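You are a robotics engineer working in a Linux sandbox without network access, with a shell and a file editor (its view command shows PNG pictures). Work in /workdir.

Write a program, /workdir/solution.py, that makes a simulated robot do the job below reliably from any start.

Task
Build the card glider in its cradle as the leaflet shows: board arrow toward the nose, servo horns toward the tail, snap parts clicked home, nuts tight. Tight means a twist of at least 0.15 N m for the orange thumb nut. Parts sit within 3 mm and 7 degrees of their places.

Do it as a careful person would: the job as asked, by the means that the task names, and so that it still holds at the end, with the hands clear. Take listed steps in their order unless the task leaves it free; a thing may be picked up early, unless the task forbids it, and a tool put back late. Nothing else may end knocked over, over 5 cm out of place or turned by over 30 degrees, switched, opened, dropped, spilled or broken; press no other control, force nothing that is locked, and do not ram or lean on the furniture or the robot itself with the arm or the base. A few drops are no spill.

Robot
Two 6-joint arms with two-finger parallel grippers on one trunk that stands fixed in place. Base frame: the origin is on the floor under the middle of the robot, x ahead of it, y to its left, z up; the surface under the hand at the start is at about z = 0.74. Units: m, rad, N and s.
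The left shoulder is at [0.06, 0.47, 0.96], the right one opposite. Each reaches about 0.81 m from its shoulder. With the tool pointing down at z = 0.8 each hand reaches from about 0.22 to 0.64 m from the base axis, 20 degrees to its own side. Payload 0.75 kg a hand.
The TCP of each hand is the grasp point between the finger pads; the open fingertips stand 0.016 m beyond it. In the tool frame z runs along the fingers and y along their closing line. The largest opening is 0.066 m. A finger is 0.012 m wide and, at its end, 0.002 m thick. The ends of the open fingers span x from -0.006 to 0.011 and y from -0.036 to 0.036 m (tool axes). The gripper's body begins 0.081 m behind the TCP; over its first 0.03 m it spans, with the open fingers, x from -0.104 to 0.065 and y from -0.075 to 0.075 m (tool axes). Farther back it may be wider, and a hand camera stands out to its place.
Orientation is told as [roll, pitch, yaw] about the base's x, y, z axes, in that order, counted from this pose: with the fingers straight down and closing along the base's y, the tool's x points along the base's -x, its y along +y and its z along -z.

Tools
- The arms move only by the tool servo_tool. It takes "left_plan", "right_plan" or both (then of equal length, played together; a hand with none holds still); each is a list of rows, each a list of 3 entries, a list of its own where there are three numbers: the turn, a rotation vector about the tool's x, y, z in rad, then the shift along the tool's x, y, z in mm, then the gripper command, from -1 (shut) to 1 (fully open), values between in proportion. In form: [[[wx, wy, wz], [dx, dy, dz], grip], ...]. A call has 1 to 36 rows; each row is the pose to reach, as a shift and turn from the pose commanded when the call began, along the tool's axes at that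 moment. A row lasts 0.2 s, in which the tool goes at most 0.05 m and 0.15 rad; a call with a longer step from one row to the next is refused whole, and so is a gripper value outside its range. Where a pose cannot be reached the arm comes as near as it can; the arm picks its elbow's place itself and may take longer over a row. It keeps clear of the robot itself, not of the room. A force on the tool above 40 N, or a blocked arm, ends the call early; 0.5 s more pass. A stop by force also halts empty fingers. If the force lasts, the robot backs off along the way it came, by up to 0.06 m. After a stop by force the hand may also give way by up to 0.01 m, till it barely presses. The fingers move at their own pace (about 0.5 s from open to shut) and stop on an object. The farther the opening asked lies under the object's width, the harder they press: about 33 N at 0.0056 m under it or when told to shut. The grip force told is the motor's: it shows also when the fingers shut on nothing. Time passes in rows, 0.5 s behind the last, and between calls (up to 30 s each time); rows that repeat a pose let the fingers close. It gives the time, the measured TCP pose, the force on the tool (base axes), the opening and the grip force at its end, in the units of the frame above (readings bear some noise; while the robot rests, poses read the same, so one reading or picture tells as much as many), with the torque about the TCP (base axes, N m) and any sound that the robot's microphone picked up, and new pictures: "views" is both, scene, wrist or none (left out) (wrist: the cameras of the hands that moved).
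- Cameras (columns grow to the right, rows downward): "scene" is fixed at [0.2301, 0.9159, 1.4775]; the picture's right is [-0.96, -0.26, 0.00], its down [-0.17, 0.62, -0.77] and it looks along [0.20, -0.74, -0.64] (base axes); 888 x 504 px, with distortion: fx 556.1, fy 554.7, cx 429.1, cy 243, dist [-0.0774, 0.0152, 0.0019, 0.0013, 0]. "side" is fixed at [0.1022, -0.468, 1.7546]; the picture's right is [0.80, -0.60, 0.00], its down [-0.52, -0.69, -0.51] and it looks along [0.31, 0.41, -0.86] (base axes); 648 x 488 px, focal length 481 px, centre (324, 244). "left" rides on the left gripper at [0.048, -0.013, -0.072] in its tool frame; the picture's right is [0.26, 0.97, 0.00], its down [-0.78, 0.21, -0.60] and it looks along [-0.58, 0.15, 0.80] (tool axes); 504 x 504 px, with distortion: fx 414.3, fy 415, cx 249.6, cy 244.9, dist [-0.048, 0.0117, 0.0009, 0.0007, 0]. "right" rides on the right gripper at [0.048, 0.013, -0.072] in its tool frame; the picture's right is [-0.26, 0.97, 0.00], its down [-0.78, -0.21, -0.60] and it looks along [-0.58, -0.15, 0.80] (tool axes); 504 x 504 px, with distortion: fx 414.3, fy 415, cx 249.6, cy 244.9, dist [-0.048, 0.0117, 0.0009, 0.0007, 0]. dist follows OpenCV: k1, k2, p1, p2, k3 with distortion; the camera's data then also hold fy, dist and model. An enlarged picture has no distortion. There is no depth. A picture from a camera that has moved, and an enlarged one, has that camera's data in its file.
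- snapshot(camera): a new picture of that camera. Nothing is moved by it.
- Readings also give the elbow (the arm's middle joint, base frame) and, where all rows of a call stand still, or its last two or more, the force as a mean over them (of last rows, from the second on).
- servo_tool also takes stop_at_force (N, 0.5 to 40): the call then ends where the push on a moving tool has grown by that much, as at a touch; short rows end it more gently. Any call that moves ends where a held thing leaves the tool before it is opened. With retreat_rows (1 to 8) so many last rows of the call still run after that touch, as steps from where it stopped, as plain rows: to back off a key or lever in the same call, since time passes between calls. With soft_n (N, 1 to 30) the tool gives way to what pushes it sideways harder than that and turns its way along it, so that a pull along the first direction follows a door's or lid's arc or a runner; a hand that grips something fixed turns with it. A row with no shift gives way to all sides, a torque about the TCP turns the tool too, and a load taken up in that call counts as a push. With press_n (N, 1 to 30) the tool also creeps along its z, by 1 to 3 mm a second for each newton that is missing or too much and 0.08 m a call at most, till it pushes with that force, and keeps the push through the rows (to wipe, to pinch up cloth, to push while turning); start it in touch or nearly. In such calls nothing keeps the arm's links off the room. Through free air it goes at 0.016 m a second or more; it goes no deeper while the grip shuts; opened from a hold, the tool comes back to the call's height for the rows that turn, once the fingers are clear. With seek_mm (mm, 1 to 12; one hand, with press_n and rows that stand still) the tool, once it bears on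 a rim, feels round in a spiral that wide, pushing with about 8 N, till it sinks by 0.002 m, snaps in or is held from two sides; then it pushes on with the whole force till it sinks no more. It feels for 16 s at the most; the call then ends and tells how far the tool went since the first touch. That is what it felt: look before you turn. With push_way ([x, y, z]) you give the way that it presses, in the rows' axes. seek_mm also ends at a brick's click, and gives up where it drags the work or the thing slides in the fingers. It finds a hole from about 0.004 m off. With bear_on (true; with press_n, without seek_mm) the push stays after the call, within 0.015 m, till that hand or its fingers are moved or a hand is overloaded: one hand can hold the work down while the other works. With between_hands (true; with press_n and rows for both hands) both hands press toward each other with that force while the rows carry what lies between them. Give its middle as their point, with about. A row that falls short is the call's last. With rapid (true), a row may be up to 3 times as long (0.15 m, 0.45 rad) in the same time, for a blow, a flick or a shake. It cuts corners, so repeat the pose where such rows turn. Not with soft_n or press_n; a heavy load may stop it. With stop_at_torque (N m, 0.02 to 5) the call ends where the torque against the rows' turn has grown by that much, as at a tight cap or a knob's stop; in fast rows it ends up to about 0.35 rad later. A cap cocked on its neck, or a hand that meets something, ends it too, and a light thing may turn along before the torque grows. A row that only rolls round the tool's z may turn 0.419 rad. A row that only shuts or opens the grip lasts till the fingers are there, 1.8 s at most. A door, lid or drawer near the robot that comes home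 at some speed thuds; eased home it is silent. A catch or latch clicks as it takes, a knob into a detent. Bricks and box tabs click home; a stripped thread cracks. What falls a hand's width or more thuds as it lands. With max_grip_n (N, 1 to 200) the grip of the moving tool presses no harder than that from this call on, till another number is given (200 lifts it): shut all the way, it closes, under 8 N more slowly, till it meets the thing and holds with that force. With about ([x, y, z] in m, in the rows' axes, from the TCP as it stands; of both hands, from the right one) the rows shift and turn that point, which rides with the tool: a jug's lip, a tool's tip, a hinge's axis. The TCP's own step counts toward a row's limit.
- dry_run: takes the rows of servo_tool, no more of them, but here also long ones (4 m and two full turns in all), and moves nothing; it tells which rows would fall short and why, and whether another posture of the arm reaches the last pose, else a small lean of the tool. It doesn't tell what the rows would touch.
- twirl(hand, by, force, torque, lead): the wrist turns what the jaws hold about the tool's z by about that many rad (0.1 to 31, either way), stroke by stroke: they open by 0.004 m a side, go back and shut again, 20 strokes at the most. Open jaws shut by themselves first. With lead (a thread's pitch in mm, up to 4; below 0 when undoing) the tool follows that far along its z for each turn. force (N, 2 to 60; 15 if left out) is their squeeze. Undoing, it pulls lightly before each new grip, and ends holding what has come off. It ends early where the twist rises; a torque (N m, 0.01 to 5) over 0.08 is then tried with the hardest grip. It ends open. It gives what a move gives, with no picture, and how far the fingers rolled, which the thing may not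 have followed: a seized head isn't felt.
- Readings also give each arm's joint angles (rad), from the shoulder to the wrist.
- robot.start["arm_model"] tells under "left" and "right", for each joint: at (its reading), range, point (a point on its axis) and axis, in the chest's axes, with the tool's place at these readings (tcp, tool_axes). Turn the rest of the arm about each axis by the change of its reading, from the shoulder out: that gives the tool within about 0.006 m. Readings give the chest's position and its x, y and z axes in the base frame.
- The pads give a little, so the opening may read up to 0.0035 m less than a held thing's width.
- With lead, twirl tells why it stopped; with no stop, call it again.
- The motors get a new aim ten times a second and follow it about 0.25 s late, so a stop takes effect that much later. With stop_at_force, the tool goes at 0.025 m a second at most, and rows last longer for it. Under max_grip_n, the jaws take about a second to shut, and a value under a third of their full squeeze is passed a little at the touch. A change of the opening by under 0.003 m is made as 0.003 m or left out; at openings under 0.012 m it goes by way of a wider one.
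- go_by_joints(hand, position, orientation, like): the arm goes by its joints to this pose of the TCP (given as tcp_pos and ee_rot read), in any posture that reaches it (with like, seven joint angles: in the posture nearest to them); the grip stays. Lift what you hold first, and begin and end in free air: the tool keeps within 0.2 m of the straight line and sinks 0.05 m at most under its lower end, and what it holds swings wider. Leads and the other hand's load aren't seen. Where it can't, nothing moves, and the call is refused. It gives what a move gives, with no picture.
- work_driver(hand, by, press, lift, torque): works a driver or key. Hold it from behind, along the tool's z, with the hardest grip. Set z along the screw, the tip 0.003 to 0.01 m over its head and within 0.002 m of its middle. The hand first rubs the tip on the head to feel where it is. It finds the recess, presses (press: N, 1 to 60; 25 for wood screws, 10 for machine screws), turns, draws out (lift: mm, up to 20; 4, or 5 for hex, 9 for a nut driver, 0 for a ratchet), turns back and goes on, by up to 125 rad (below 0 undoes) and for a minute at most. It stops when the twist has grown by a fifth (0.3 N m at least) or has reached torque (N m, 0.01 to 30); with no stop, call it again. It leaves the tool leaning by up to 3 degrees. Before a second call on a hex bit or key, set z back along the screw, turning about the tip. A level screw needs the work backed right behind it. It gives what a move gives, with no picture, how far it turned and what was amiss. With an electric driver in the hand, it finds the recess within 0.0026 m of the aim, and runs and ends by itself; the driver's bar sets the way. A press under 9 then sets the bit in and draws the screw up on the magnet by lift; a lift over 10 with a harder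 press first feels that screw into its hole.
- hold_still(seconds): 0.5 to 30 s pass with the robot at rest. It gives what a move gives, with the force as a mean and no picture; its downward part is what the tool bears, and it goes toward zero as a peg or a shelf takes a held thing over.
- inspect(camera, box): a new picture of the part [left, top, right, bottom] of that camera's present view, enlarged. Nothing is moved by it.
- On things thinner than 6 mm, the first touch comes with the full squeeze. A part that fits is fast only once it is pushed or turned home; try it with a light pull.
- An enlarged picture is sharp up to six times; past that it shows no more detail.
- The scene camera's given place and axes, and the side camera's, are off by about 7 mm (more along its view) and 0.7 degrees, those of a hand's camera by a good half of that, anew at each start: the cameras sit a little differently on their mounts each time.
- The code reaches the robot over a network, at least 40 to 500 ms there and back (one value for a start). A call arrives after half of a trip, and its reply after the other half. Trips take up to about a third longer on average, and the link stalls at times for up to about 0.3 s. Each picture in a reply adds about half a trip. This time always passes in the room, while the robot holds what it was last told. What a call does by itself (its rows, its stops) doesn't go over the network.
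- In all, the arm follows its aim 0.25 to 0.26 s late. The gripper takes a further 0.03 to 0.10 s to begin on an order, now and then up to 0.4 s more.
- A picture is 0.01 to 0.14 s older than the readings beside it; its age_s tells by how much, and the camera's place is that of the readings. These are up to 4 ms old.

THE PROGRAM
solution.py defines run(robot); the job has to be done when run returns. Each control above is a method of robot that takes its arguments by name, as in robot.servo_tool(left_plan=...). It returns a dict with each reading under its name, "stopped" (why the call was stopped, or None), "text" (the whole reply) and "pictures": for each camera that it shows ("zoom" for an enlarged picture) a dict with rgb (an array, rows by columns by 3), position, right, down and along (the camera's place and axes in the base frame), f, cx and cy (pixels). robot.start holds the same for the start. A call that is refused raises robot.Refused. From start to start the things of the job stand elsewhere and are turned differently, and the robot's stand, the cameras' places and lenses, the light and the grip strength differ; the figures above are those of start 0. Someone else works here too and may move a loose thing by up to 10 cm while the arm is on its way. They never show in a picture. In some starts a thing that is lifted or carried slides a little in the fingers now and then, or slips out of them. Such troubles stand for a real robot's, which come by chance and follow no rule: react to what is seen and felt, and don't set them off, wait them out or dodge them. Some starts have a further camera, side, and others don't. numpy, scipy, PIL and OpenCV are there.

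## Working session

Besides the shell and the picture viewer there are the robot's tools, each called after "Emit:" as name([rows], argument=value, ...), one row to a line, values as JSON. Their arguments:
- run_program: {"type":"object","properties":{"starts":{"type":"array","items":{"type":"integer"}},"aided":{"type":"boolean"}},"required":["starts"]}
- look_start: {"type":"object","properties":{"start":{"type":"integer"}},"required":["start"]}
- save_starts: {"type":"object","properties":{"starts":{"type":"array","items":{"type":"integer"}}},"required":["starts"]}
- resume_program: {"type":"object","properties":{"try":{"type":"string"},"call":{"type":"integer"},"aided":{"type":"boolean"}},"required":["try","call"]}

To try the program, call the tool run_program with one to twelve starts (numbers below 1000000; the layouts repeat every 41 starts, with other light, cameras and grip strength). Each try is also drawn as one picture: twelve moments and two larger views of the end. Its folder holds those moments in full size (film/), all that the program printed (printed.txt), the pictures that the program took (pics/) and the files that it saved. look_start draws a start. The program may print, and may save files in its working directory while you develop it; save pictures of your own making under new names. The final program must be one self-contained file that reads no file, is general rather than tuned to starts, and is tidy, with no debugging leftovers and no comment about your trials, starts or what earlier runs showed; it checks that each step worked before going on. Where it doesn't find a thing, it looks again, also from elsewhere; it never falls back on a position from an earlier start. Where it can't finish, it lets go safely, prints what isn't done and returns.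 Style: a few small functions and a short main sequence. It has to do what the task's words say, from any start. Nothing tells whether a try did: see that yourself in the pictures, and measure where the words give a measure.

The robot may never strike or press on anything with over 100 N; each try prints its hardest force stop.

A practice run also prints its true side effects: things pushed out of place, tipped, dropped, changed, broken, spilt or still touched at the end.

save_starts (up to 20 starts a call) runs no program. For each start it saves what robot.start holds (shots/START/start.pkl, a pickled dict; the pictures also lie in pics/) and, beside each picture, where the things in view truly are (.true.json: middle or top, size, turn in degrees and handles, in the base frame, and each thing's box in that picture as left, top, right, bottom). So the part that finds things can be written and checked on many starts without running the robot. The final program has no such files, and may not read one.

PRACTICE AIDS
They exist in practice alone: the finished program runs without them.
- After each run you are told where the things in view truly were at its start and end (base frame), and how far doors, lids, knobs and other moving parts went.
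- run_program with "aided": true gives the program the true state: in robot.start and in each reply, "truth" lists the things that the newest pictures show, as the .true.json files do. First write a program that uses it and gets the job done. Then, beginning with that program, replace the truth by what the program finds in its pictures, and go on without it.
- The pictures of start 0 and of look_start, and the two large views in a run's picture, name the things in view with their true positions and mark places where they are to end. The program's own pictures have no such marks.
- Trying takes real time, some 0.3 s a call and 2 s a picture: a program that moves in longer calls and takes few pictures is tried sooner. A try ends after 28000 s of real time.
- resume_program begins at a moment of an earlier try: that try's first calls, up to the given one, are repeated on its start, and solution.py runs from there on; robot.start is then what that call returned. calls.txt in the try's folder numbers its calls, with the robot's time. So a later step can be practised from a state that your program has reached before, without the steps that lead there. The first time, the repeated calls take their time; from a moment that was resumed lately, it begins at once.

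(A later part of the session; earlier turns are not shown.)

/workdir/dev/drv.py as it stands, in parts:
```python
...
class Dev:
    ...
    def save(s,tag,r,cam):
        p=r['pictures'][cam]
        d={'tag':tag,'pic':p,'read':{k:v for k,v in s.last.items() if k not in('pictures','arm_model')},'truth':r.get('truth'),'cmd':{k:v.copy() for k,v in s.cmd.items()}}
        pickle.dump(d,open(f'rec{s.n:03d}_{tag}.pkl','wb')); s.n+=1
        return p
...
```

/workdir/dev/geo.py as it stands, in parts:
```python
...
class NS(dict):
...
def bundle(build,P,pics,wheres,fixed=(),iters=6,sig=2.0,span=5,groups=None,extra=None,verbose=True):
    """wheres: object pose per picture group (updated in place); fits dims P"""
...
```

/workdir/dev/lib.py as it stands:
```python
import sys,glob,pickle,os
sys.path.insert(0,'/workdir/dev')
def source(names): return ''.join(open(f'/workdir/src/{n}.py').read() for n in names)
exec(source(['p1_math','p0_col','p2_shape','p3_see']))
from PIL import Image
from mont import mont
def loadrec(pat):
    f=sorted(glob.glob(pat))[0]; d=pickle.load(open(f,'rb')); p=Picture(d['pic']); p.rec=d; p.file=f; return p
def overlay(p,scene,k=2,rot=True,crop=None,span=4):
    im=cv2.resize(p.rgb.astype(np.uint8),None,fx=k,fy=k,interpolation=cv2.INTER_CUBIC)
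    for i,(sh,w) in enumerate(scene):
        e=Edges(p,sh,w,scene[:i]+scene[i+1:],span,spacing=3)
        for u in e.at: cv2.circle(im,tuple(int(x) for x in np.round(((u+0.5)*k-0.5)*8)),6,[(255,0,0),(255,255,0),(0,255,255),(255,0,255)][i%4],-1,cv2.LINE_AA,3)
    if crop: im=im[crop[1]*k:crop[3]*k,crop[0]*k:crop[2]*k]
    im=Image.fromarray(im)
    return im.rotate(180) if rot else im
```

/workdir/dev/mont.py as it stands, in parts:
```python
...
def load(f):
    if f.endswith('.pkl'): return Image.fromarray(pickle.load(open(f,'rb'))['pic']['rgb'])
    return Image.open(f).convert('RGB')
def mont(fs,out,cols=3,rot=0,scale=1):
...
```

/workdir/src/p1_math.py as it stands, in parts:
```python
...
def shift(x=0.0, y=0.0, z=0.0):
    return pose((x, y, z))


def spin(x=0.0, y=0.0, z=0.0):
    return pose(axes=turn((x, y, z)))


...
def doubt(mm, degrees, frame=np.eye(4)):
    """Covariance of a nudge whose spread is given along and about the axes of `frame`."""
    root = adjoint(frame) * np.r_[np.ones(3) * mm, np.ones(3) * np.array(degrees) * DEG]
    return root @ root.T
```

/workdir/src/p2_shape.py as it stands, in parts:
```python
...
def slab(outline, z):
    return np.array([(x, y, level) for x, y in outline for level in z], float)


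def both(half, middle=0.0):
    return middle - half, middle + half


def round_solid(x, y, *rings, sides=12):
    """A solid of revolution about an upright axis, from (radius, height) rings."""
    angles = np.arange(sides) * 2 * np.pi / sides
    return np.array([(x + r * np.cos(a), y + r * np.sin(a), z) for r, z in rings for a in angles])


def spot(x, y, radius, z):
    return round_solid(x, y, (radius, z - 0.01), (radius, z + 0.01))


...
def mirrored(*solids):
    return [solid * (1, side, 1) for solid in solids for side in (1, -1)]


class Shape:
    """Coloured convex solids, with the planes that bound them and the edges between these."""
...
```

View /workdir/tmp/a.png

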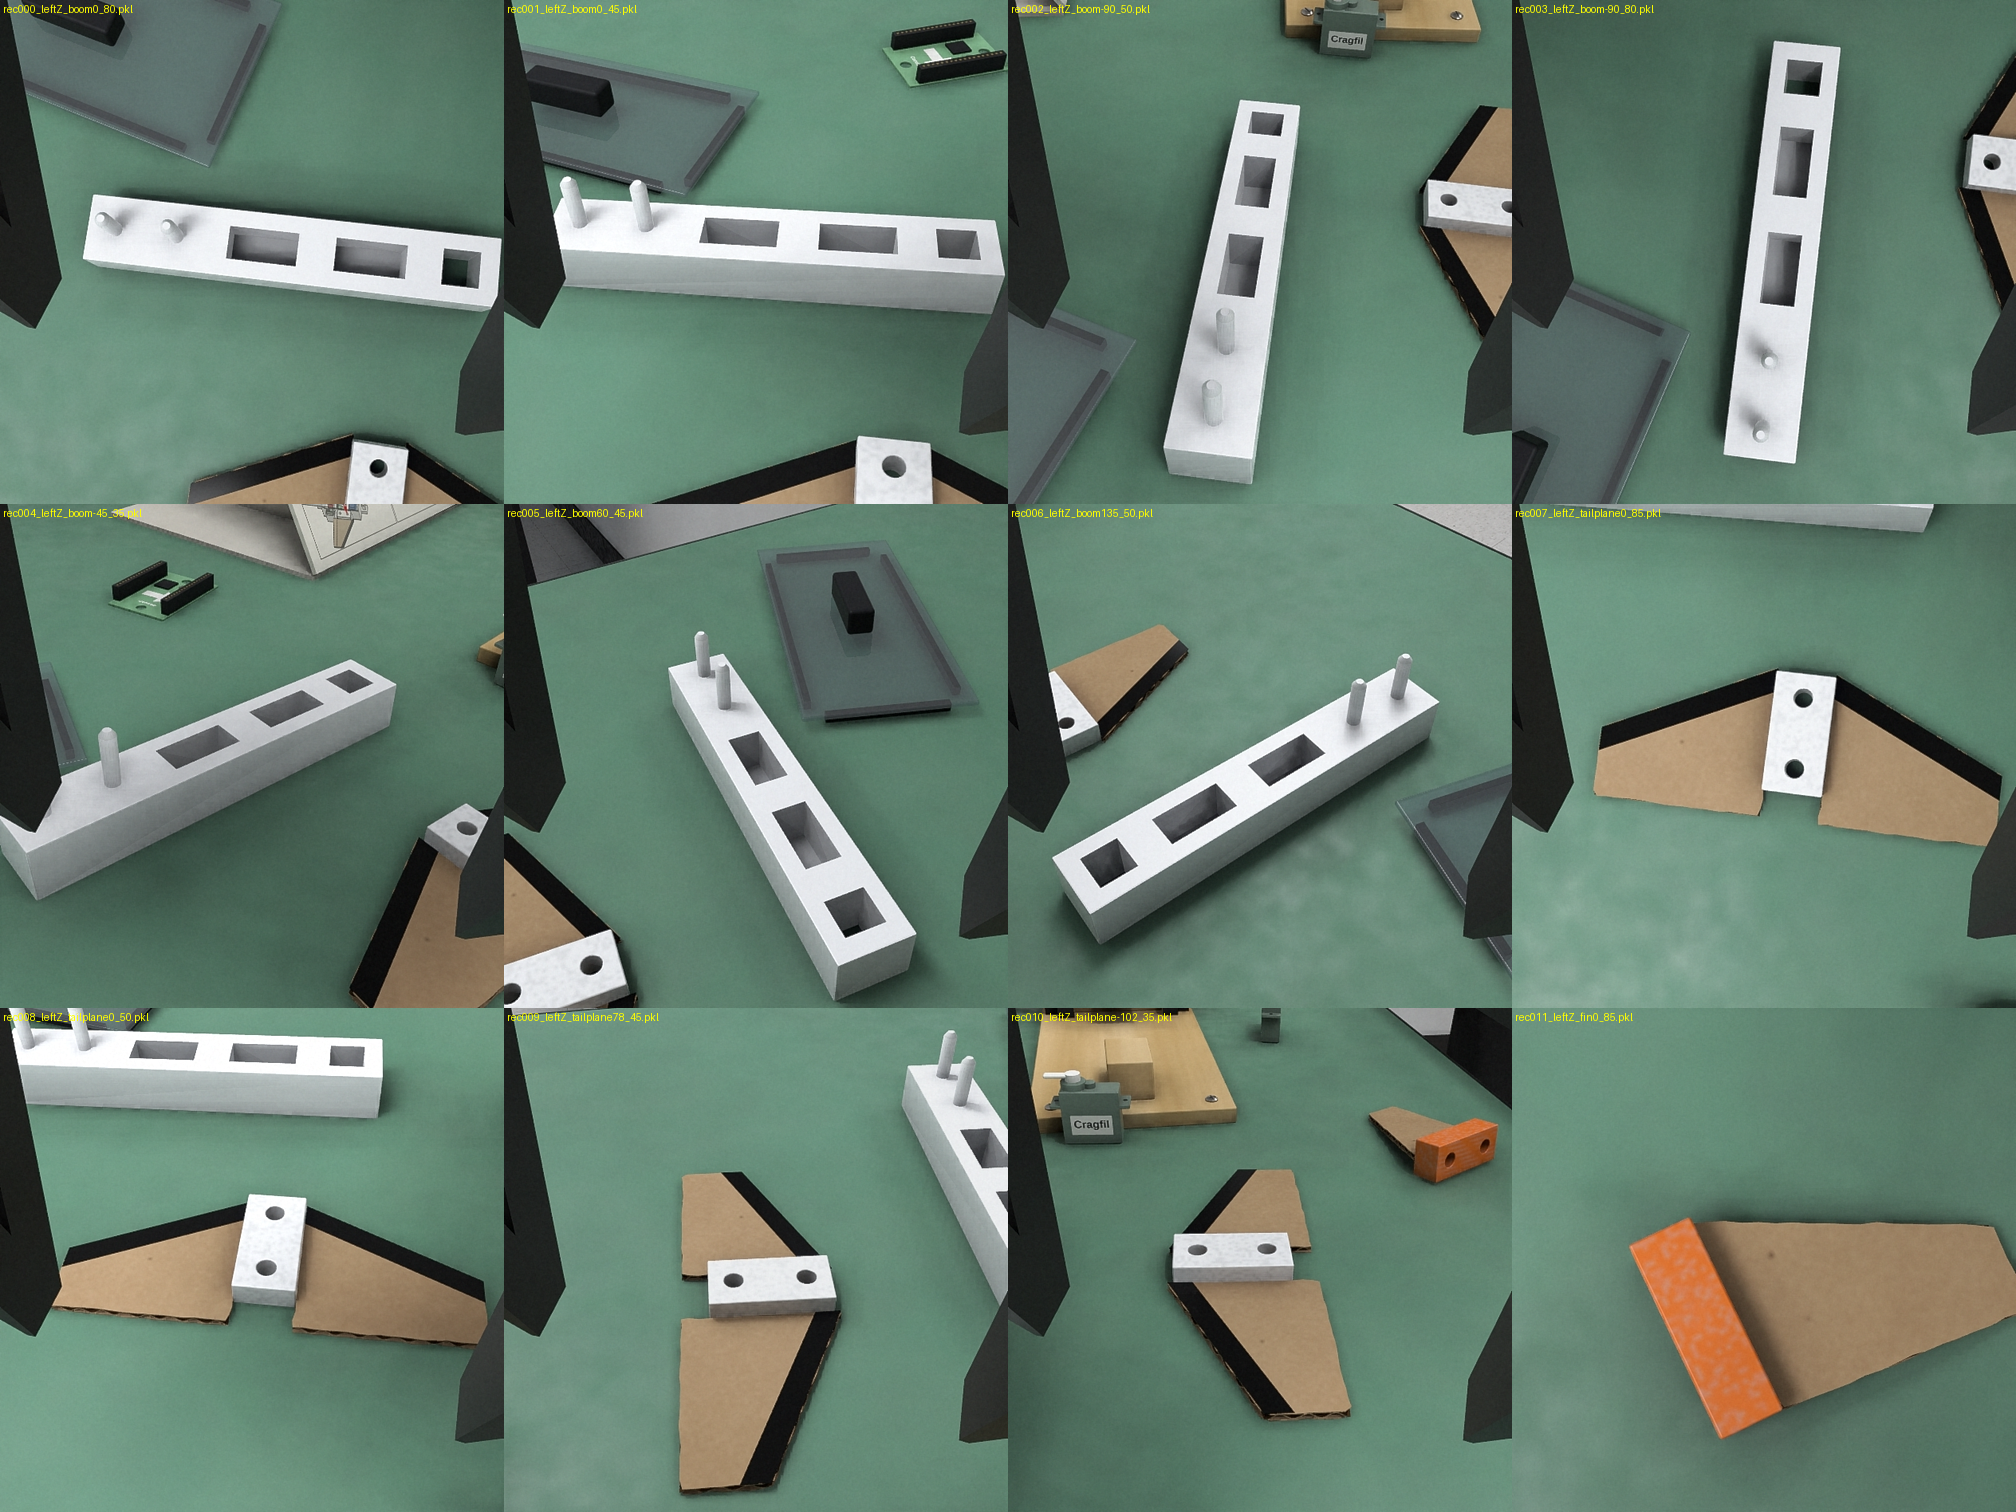

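View /workdir/tmp/b.png

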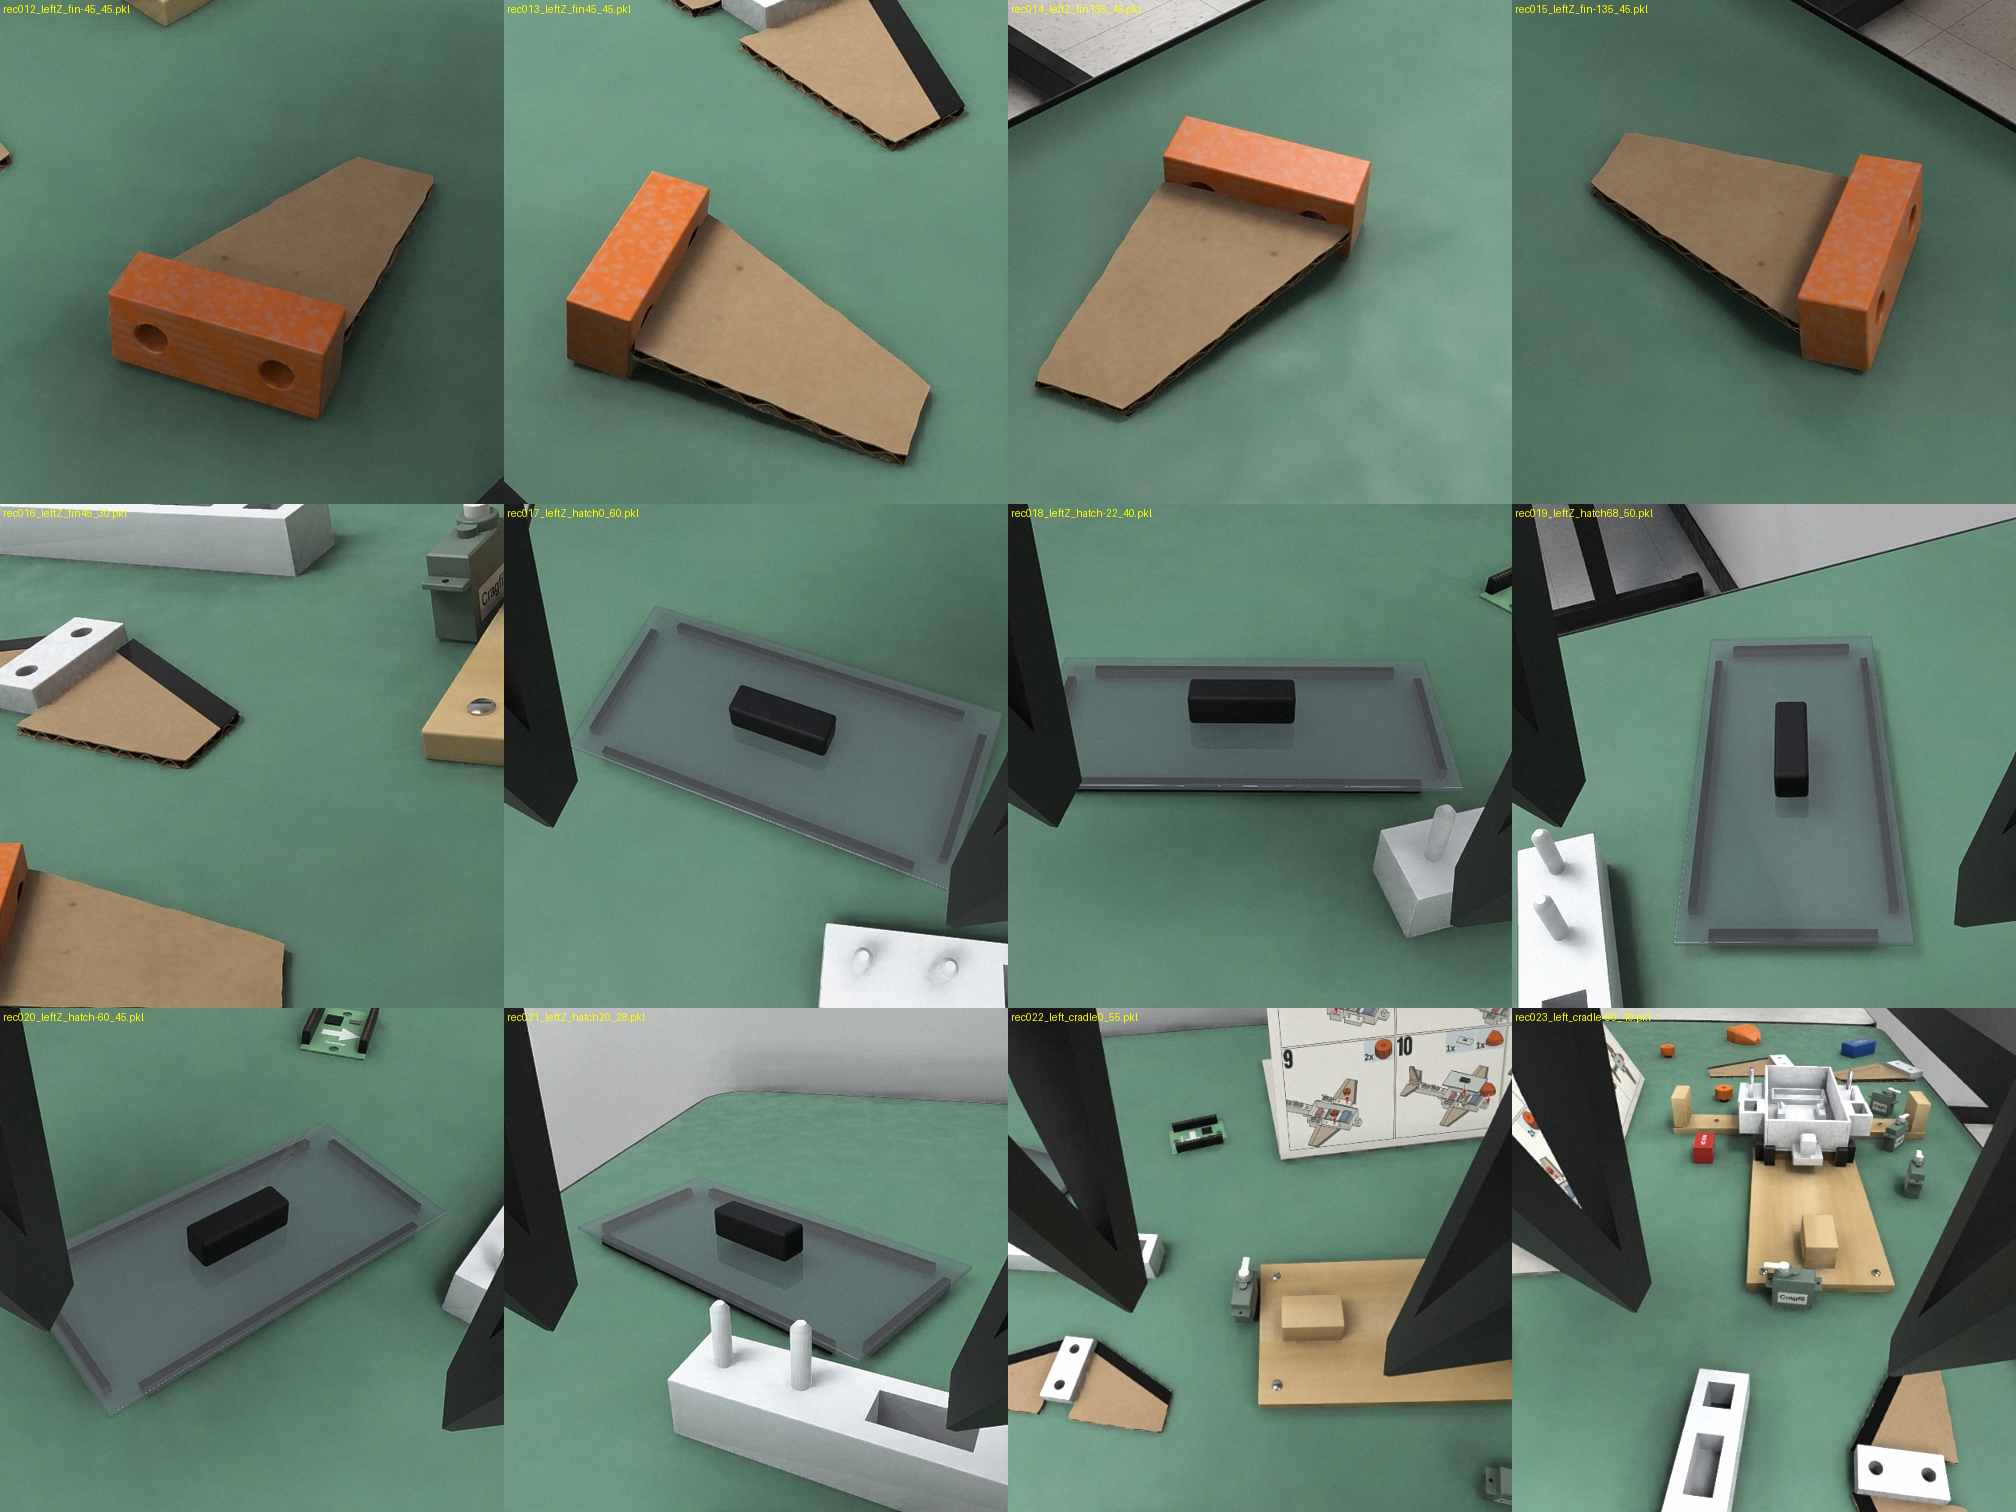

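```bash
cd /workdir; cat >> dev/geo.py <<'E'
BOOM=NS(L=84.5,W=14,H=24,p0=-72.5,p1=-46.5,pr=3,pz=44,a0=-25,a1=4,b0=18,b1=47,c0=61,c1=76,py=7,cy=7.5,pf=3)
def boom(p):
    xs=[(-p.L,p.a0),(p.a1,p.b0),(p.b1,p.c0),(p.c1,p.L)]
    return dict(white=[*[box(x,both(p.W),(0,p.H)) for x in xs],*mirrored(box((p.a0,p.b1),(p.py,p.W),(0,p.H)),box((p.c0,p.c1),(p.cy,p.W),(0,p.H))),box((p.a0,p.b1),both(p.W),(0,p.pf)),
       *[round_solid(x,0,(p.pr,p.H),(p.pr,p.pz-3),(p.pr/2,p.pz)) for x in (p.p0,p.p1)]])
TAIL=NS(L=23,W=11,H=10,h=13,r=3.4,r0=-33,r1=23,t0=-33,t1=-5,S=75,z0=0,z1=4,k=7.5)
def tail(p):
    return dict(white=[box(both(p.L),both(p.W),(0,p.H))],hole=[spot(s*p.h,0,p.r,p.H) for s in (1,-1)],
      card=mirrored(slab([(p.r0,p.W),(p.r1-p.k,p.W),(p.t1-p.k,p.S),(p.t0,p.S)],(p.z0,p.z1))),black=mirrored(slab([(p.r1,p.W),(p.r1-p.k,p.W),(p.t1-p.k,p.S),(p.t1,p.S)],(p.z0,p.z1))))
FIN=NS(L=24,W=9,H=14,h=13,r=3.4,r0=-24,r1=22,t0=-24,t1=-2,S=72,y=2)
def fin(p):
    return dict(orange=[box(both(p.L),both(p.W),(0,p.H))],hole=[spot(s*p.h,0,p.r,0) for s in (1,-1)],
      card=[np.array([(x,y,z) for x,z in [(p.r0,p.H),(p.r1,p.H),(p.t1,p.S),(p.t0,p.S)] for y in both(p.y)])])
HATCH=NS(L=85,W=42,z0=5,z1=7,hx=22,hy=7,H=23,ax=70,ay0=36,ay1=39,bx0=79,bx1=82,by=30,hc=0)
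def hatch(p):
    return dict(glass=[box(both(p.L),both(p.W),(p.z0,p.z1))],black=[box(both(p.hx,p.hc),both(p.hy),(p.z1,p.H))])
def hatch_lips(p):
    return dict(hole=[*mirrored(box(both(p.ax),(p.ay0,p.ay1),(0,p.z0))),box((p.bx0,p.bx1),both(p.by),(0,p.z0)),box((-p.bx1,-p.bx0),both(p.by),(0,p.z0))],black=[box(both(p.hx,p.hc),both(p.hy),(p.z1,p.H))])
WING=NS(L=28,W=14,H=10,h=17,r=3.4,r0=-50,r1=44,t0=-50,t1=-2,S=124,z0=0,z1=4,k=9,hy=0)
def wing(p,side=1):
    d=dict(white=[box(both(p.L),both(p.W),(0,p.H))],hole=[spot(s*p.h,p.hy,p.r,p.H) for s in (1,-1)],
      card=[slab([(p.r0,p.W),(p.r1-p.k,p.W),(p.t1-p.k,p.S),(p.t0,p.S)],(p.z0,p.z1))],black=[slab([(p.r1,p.W),(p.r1-p.k,p.W),(p.t1-p.k,p.S),(p.t1,p.S)],(p.z0,p.z1))])
    return {k:[s*(1,side,1) for s in v] for k,v in d.items()}
SERVO=NS(L=14,W=6.5,H=27,T=18.5,t0=20,t1=22,gx=-7.5,gr=6,gz=31,hr=3.5,hz=35,hx=-21.5,hw=2.3,h0=33,h1=34.5,lx=10,l0=6,l1=14,c=1)
def servo(p):
    return dict(grey=[np.vstack([box(both(p.L),both(p.W),(p.c,p.H)),box(both(p.L-p.c),both(p.W-p.c),(0,))]),box(both(p.T),both(p.W),(p.t0,p.t1)),round_solid(p.gx,0,(p.gr,p.H),(p.gr,p.gz))],
      white=[round_solid(p.gx,0,(p.hr,p.gz),(p.hr,p.hz)),box((p.hx,p.gx),both(p.hw),(p.h0,p.h1))],label=[box(both(p.lx),both(p.W+0.01),(p.l0,p.l1))])
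BOARD=NS(L=20,W=29,t=1.6,h0=15.3,hy=24,H=10.6,oy=23,r=3,a0=-11,a1=0.5,a2=12.5,aw=3,ah=8,ay=-5,cx0=-12,cx1=-1,cy0=4,cy1=15,cz=3)
def board(p):
    z=(p.t,p.t+0.01)
    return dict(pcb=[box(both(p.L),both(p.W),(0,p.t))],black=[box((p.h0,p.L),both(p.hy),(p.t,p.H)),box((-p.L,-p.h0),both(p.hy),(p.t,p.H)),box((p.cx0,p.cx1),(p.cy0,p.cy1),(p.t,p.cz))],
      white=[box((p.a0,p.a1),both(p.aw,p.ay),z),slab([(p.a1,p.ay-p.ah),(p.a1,p.ay+p.ah),(p.a2,p.ay)],z)],hole=[spot(0,s*p.oy,p.r,p.t) for s in (1,-1)])
BAT=NS(L=15,W=30,H=22,c=2,b=1.5); RX=NS(L=10,W=17,H=20,c=1.5,b=1.5)
def brick(p,col):
    return {col:[np.vstack([box(both(p.L),both(p.W),(p.b,p.H-p.c)),box(both(p.L-p.c),both(p.W-p.c),(p.H,)),box(both(p.L-p.b),both(p.W-p.b),(0,))])]}
NUT=NS(R=12,r=7,z=6,H=18,h=3.2)
def nut(p): return dict(orange=[round_solid(0,0,(p.R,p.z),(p.R,p.H),sides=20),round_solid(0,0,(p.r,0),(p.r,p.z))],hole=[spot(0,0,p.h,p.H)])
NOSE=NS(x0=-29.5,x1=-4,x2=15.5,x3=29.5,w0=28,w2=18,w3=7,H=24,b2=1,t2=20,b3=4,t3=12,c0=3.5,c2=3.5,c3=2)
def nose(p):
    ring=lambda x,w,b,t,c: np.vstack([box((x,),both(w),(b+c,t-c)),box((x,),both(w-c),(b,t))])
    r=[ring(p.x0,p.w0,0,p.H,p.c0),ring(p.x1,p.w0,0,p.H,p.c0),ring(p.x2,p.w2,p.b2,p.t2,p.c2),ring(p.x3,p.w3,p.b3,p.t3,p.c3)]
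    return dict(orange=[np.vstack(r)])
def truthpose(t,S,tilt=0):
    M=shift(*(1000*np.array(t['centre'])))@spin(z=t['yaw']*DEG)@spin(x=tilt*DEG)@shift(*-S.middle); return M
def camdoubt(p,where,mm,deg): return doubt(mm,deg,inv(where)@p.where@shift(z=87))
def findtruth(p,name,i=0): return [t for t in p.rec['truth'] if name in t['name']][i]
E
cat > dev/g2.py <<'E'
from geo import *
import json
A='/workdir/runs/006_start0/rec%03d*'; B='/workdir/runs/007_start1/rec%03d*'
def tr(s,name,i=0): 
    l={}
    for f in sorted(glob.glob(f'/workdir/shots/{s}/pics/*.true.json'),key=lambda f:'scene' not in f):
        for t in json.load(open(f))['things']: l.setdefault((t['name'],tuple(t['centre'])),t)
    return [t for t in l.values() if name in t['name']][i]
jobs={'boom':(boom,BOOM,B,range(7),tr(1,'boom'),0,['L']),'tail':(tail,TAIL,B,range(7,11),tr(1,'tailplane'),0,['S']),'fin':(fin,FIN,B,range(11,16),tr(1,'fin'),97,['L']),
'hatch':(hatch,HATCH,B,range(17,22),tr(1,'hatch'),0,['L','H']),'wing':(lambda p:wing(p,-1),WING,A,range(30,35),tr(0,'right card'),0,['S']),
'servo':(servo,SERVO,A,range(5,8),tr(0,'servo',3),0,['W','hz']),'board':(board,BOARD,A,range(5),tr(0,'board'),0,['W']),'bat':(lambda p:brick(p,'blue'),BAT,A,range(40,43),tr(0,'battery'),0,['W']),
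'rx':(lambda p:brick(p,'red'),RX,A,range(49,52),tr(0,'receiver'),0,['W']),'nut':(nut,NUT,A,range(46,49),tr(0,'nut',1),0,['R']),'nose':(nose,NOSE,A,range(35,40),tr(0,'nose'),0,['w0','x0'])}
ims=[]
for n in sys.argv[1:]:
    b,P,R,idx,t,tilt,fx=jobs[n]; S=Shape(**b(P)); pics=[loadrec(R%i) for i in idx]; wh=[]
    for p in pics:
        best=None
        for tl in ({tilt,-tilt}):
            M=truthpose(t,S,tl); k=p.focal[0]/414
            f=Fit([(p,[])],S,M,camdoubt(p,M,3,2.5),(int(30*k),int(14*k),int(6*k),4))
            if best is None or f.score>best.score: best=f
        wh.append(best.where); print(round(best.score,2),end=' ')
    print(n); bundle(b,P,pics,wh,fixed=fx,iters=7,span=6,sig=3); S=Shape(**b(P))
    for p,w in list(zip(pics,wh))[:4]: ims.append(overlay(p,[(S,w)],k=1))
mont(ims,'/workdir/tmp/a.png',4)
E
cd dev; python3 g2.py boom tail fin hatch
```

```text
0.76 0.55 0.64 0.76 0.6 0.76 0.62 boom
score 0.842 4917 W=13.98,H=21.47,p0=-72.62,p1=-46.60,pr=3.00,pz=43.75,a0=-24.91,a1=3.81,b0=19.21,b1=47.93,c0=62.33,c1=76.91,py=6.83,cy=7.32,pf=2.64
0.42 0.41 0.42 0.46 tail
score 0.881 2748 L=21.95,W=10.96,H=9.23,h=12.98,r=3.53,r0=-31.94,r1=23.96,t0=-31.97,t1=-6.03,z0=0.67,z1=2.57,k=8.93
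0.32 0.4 0.4 0.37 0.4 fin
score 0.541 2722 W=9.54,H=15.29,h=14.33,r=4.15,r0=-26.69,r1=24.43,t0=-28.00,t1=-6.91,S=79.24,y=1.71
0.59 0.52 0.58 0.44 0.54 hatch
score 0.575 2649 W=41.63,z0=4.78,z1=6.53,hx=21.39,hy=6.87,ax=70.00?,ay0=36.00?,ay1=39.00?,bx0=79.00?,bx1=82.00?,by=30.00?,hc=0.77
```

View /workdir/tmp/a.png

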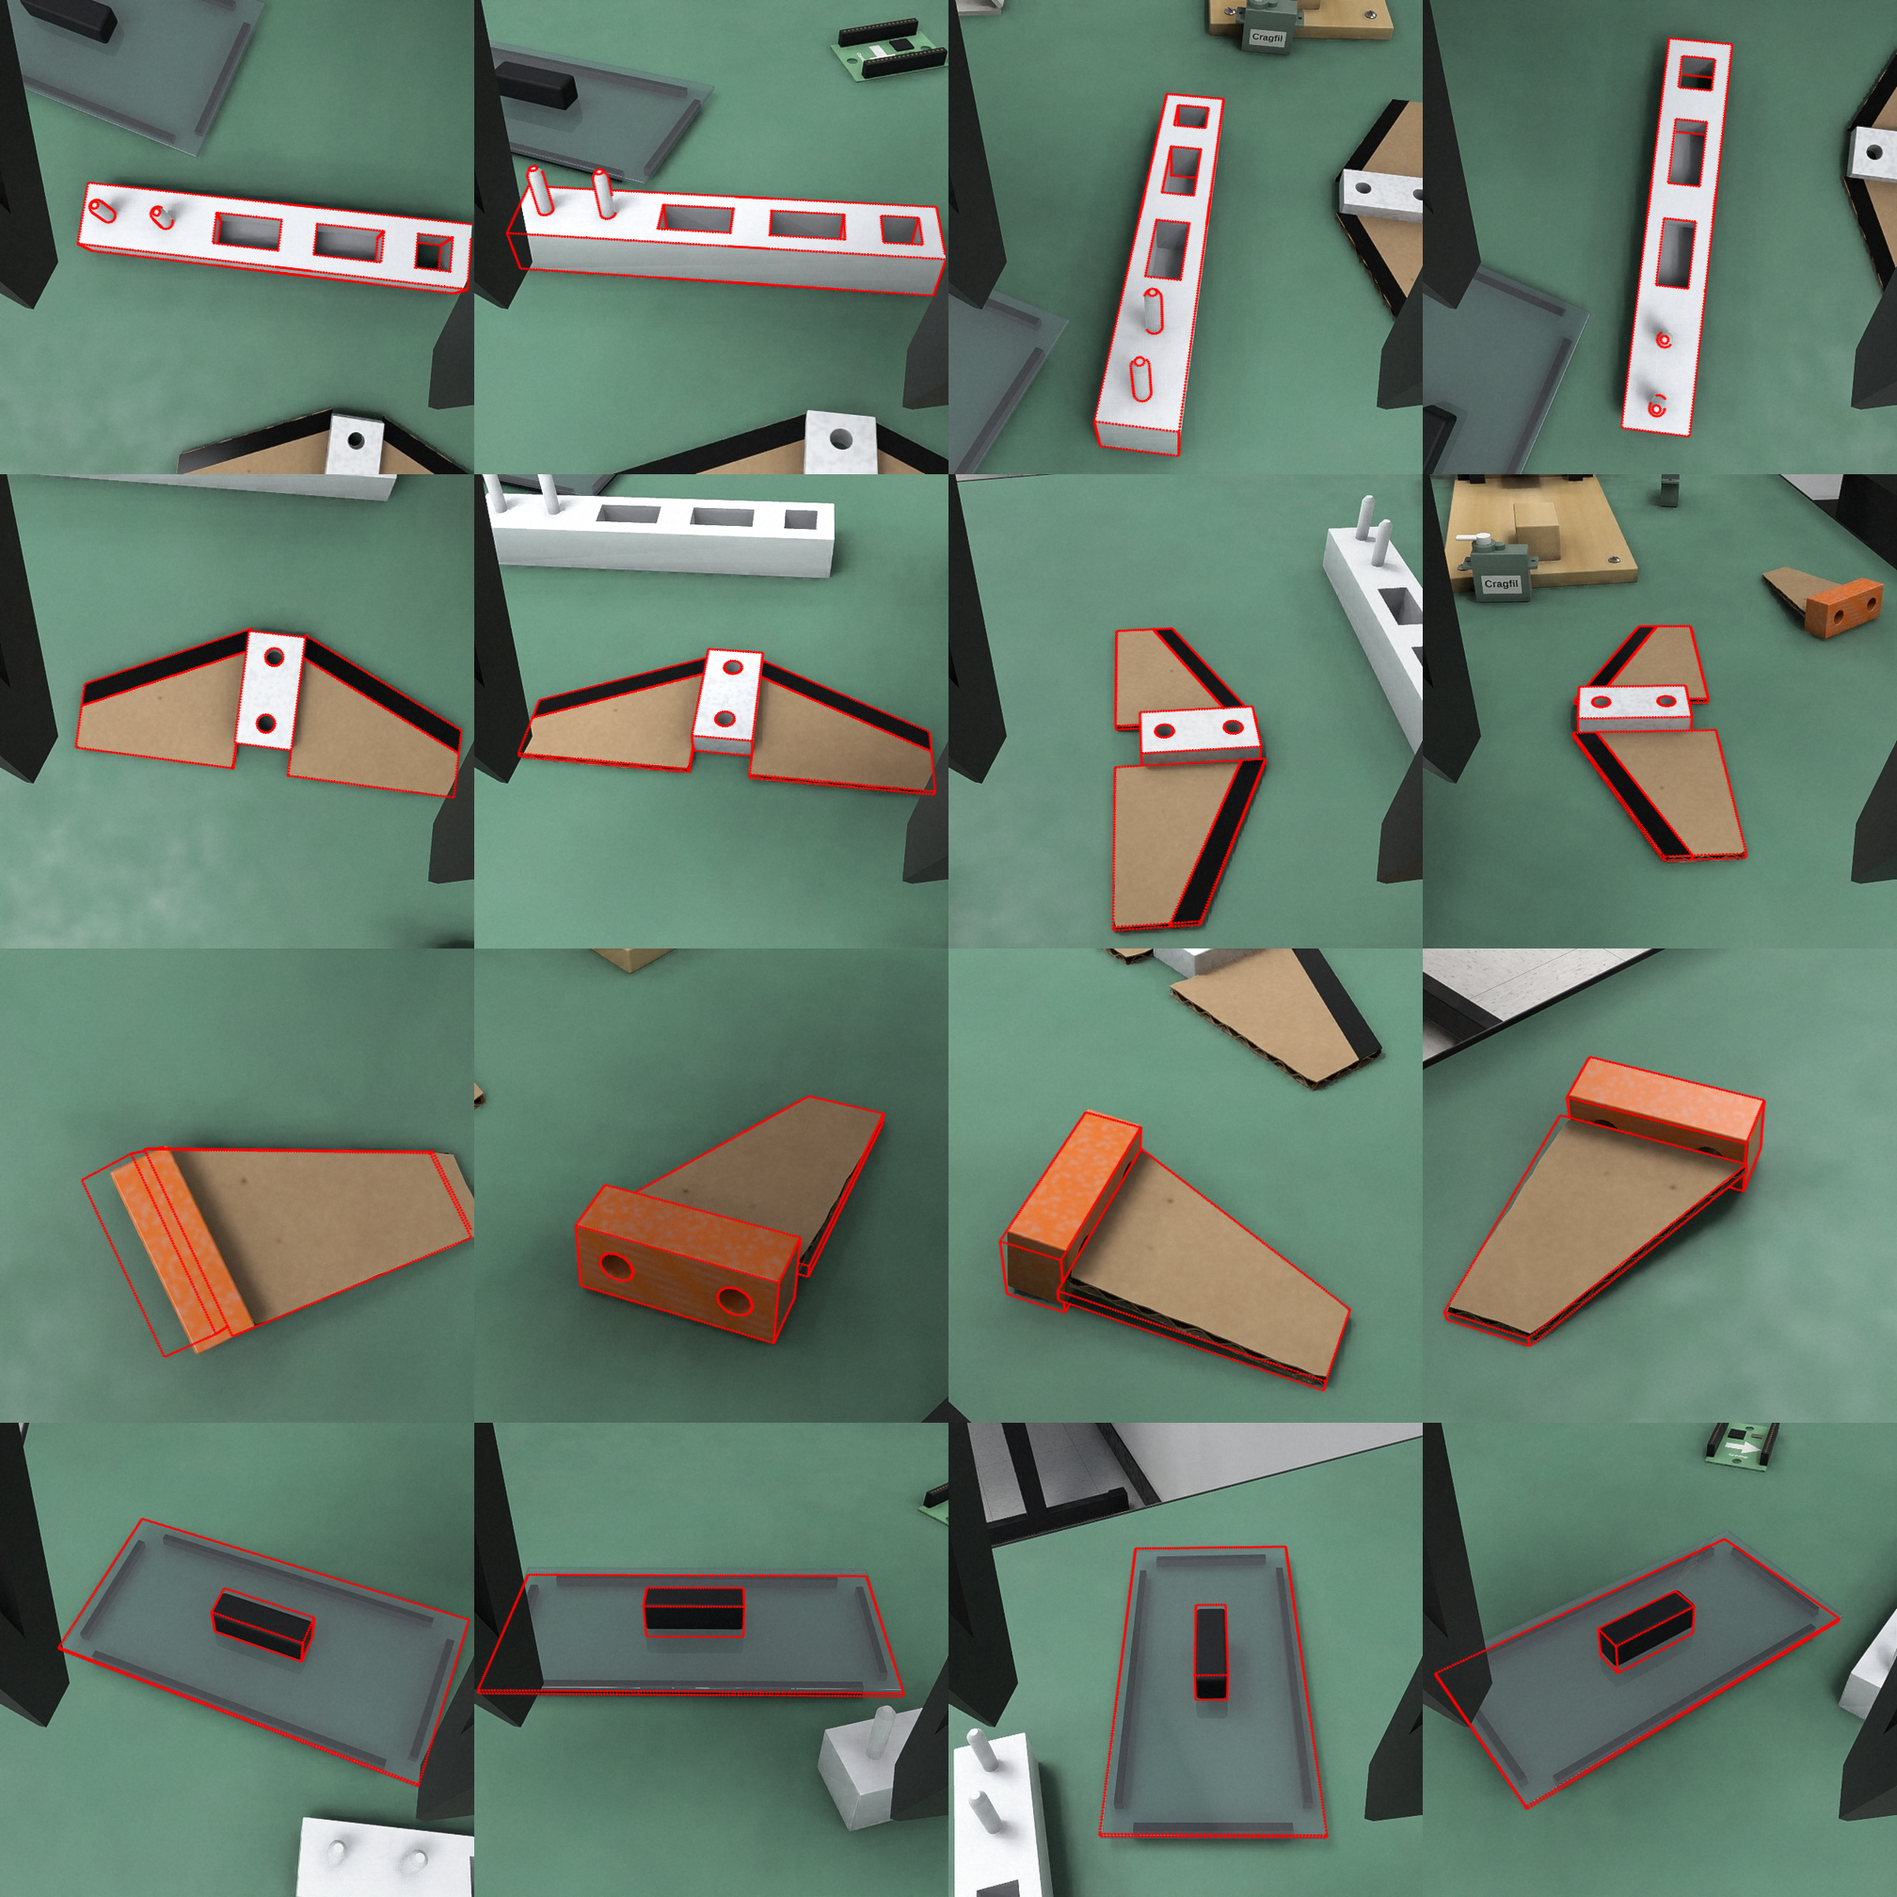

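```bash
cd /workdir/dev; cat >> geo.py <<'E'
BOOM.update(H=22,a0=-24.9,a1=3.9,b0=19.1,b1=47.9,c0=62.2,c1=76.8,py=6.9,cy=7.3)
TAIL.update(L=22,r=3.5,r0=-32,r1=24,t0=-32,t1=-6,z1=3,k=9)
FIN.update(L=22,r=3.7,r0=-24,r1=22,t0=-26,t1=-6,y=1.5)
HATCH.update(hx=20,hy=6,z0=6,z1=8)
E
sed -i "s/tr(1,'fin'),97,\['L'\]/tr(1,'fin'),97,['S']/" g2.py
python3 g2.py fin hatch wing servo board bat rx nut nose; python3 -c "
from PIL import Image
i=Image.open('/workdir/tmp/a.png'); print(i.size); i.crop((0,0,2016,2016)).resize((1500,1500),Image.LANCZOS).save('/workdir/tmp/b.png'); i.crop((0,2016,2016,i.size[1])).resize((1500,int((i.size[1]-2016)*1500/2016)),Image.LANCZOS).save('/workdir/tmp/c.png')"
```

```text
0.52 0.49 0.45 0.54 0.59 fin
score 0.7 2595 L=21.83,W=8.78,H=13.71,h=13.04,r=3.78,r0=-22.03,r1=22.23,t0=-25.95,t1=-6.12,y=1.48
0.6 0.47 0.51 0.46 0.53 hatch
score 0.572 2594 W=42.46,z0=6.83,z1=8.78,hx=19.99,hy=6.80,ax=70.00?,ay0=36.00?,ay1=39.00?,bx0=79.00?,bx1=82.00?,by=30.00?,hc=0.55
0.6 0.59 0.64 0.64 0.37 wing
score 0.783 2353 L=29.94,W=13.89,H=9.47,h=15.10,r=3.67,r0=-51.13,r1=42.91,t0=-41.20,t1=0.79,z0=2.72,z1=2.88,k=8.94,hy=-0.08
0.53 0.46 0.46 servo
score 0.704 1780 L=14.03,H=27.34,T=19.03,t0=20.92,t1=20.82,gx=-7.52,gr=6.21,gz=31.17,hr=3.65,hx=-20.97,hw=2.45,h0=33.64,h1=34.12,lx=10.03,l0=5.62,l1=15.77,c=1.01
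0.54 0.52 0.66 0.76 0.55 board
score 0.841 4495 L=19.93,t=1.49,h0=14.95,hy=24.01,H=10.28,oy=23.06,r=3.24,a0=-11.09,a1=0.90,a2=12.97,aw=3.03,ah=8.11,ay=-5.02,cx0=-12.02,cx1=-1.00,cy0=5.02,cy1=16.03,cz=2.71
0.47 0.56 0.12 bat
score 0.565 1490 L=15.00,H=23.26,c=1.51,b=2.60
0.39 0.53 0.15 rx
score 0.549 1511 L=9.98,H=20.67,c=0.81,b=2.32
0.04 0.5 0.06 nut
score 0.271 1390 r=6.75?,z=5.98?,H=17.89?,h=3.38
0.4 0.51 0.53 0.1 0.11 nose
score 0.562 2042 x1=-4.52,x2=15.43,x3=29.50,w2=19.11,w3=7.27,H=26.07,b2=0.13,t2=21.11,b3=2.98,t3=13.64,c0=4.00,c2=4.01,c3=3.91
(2016, 4032)
```

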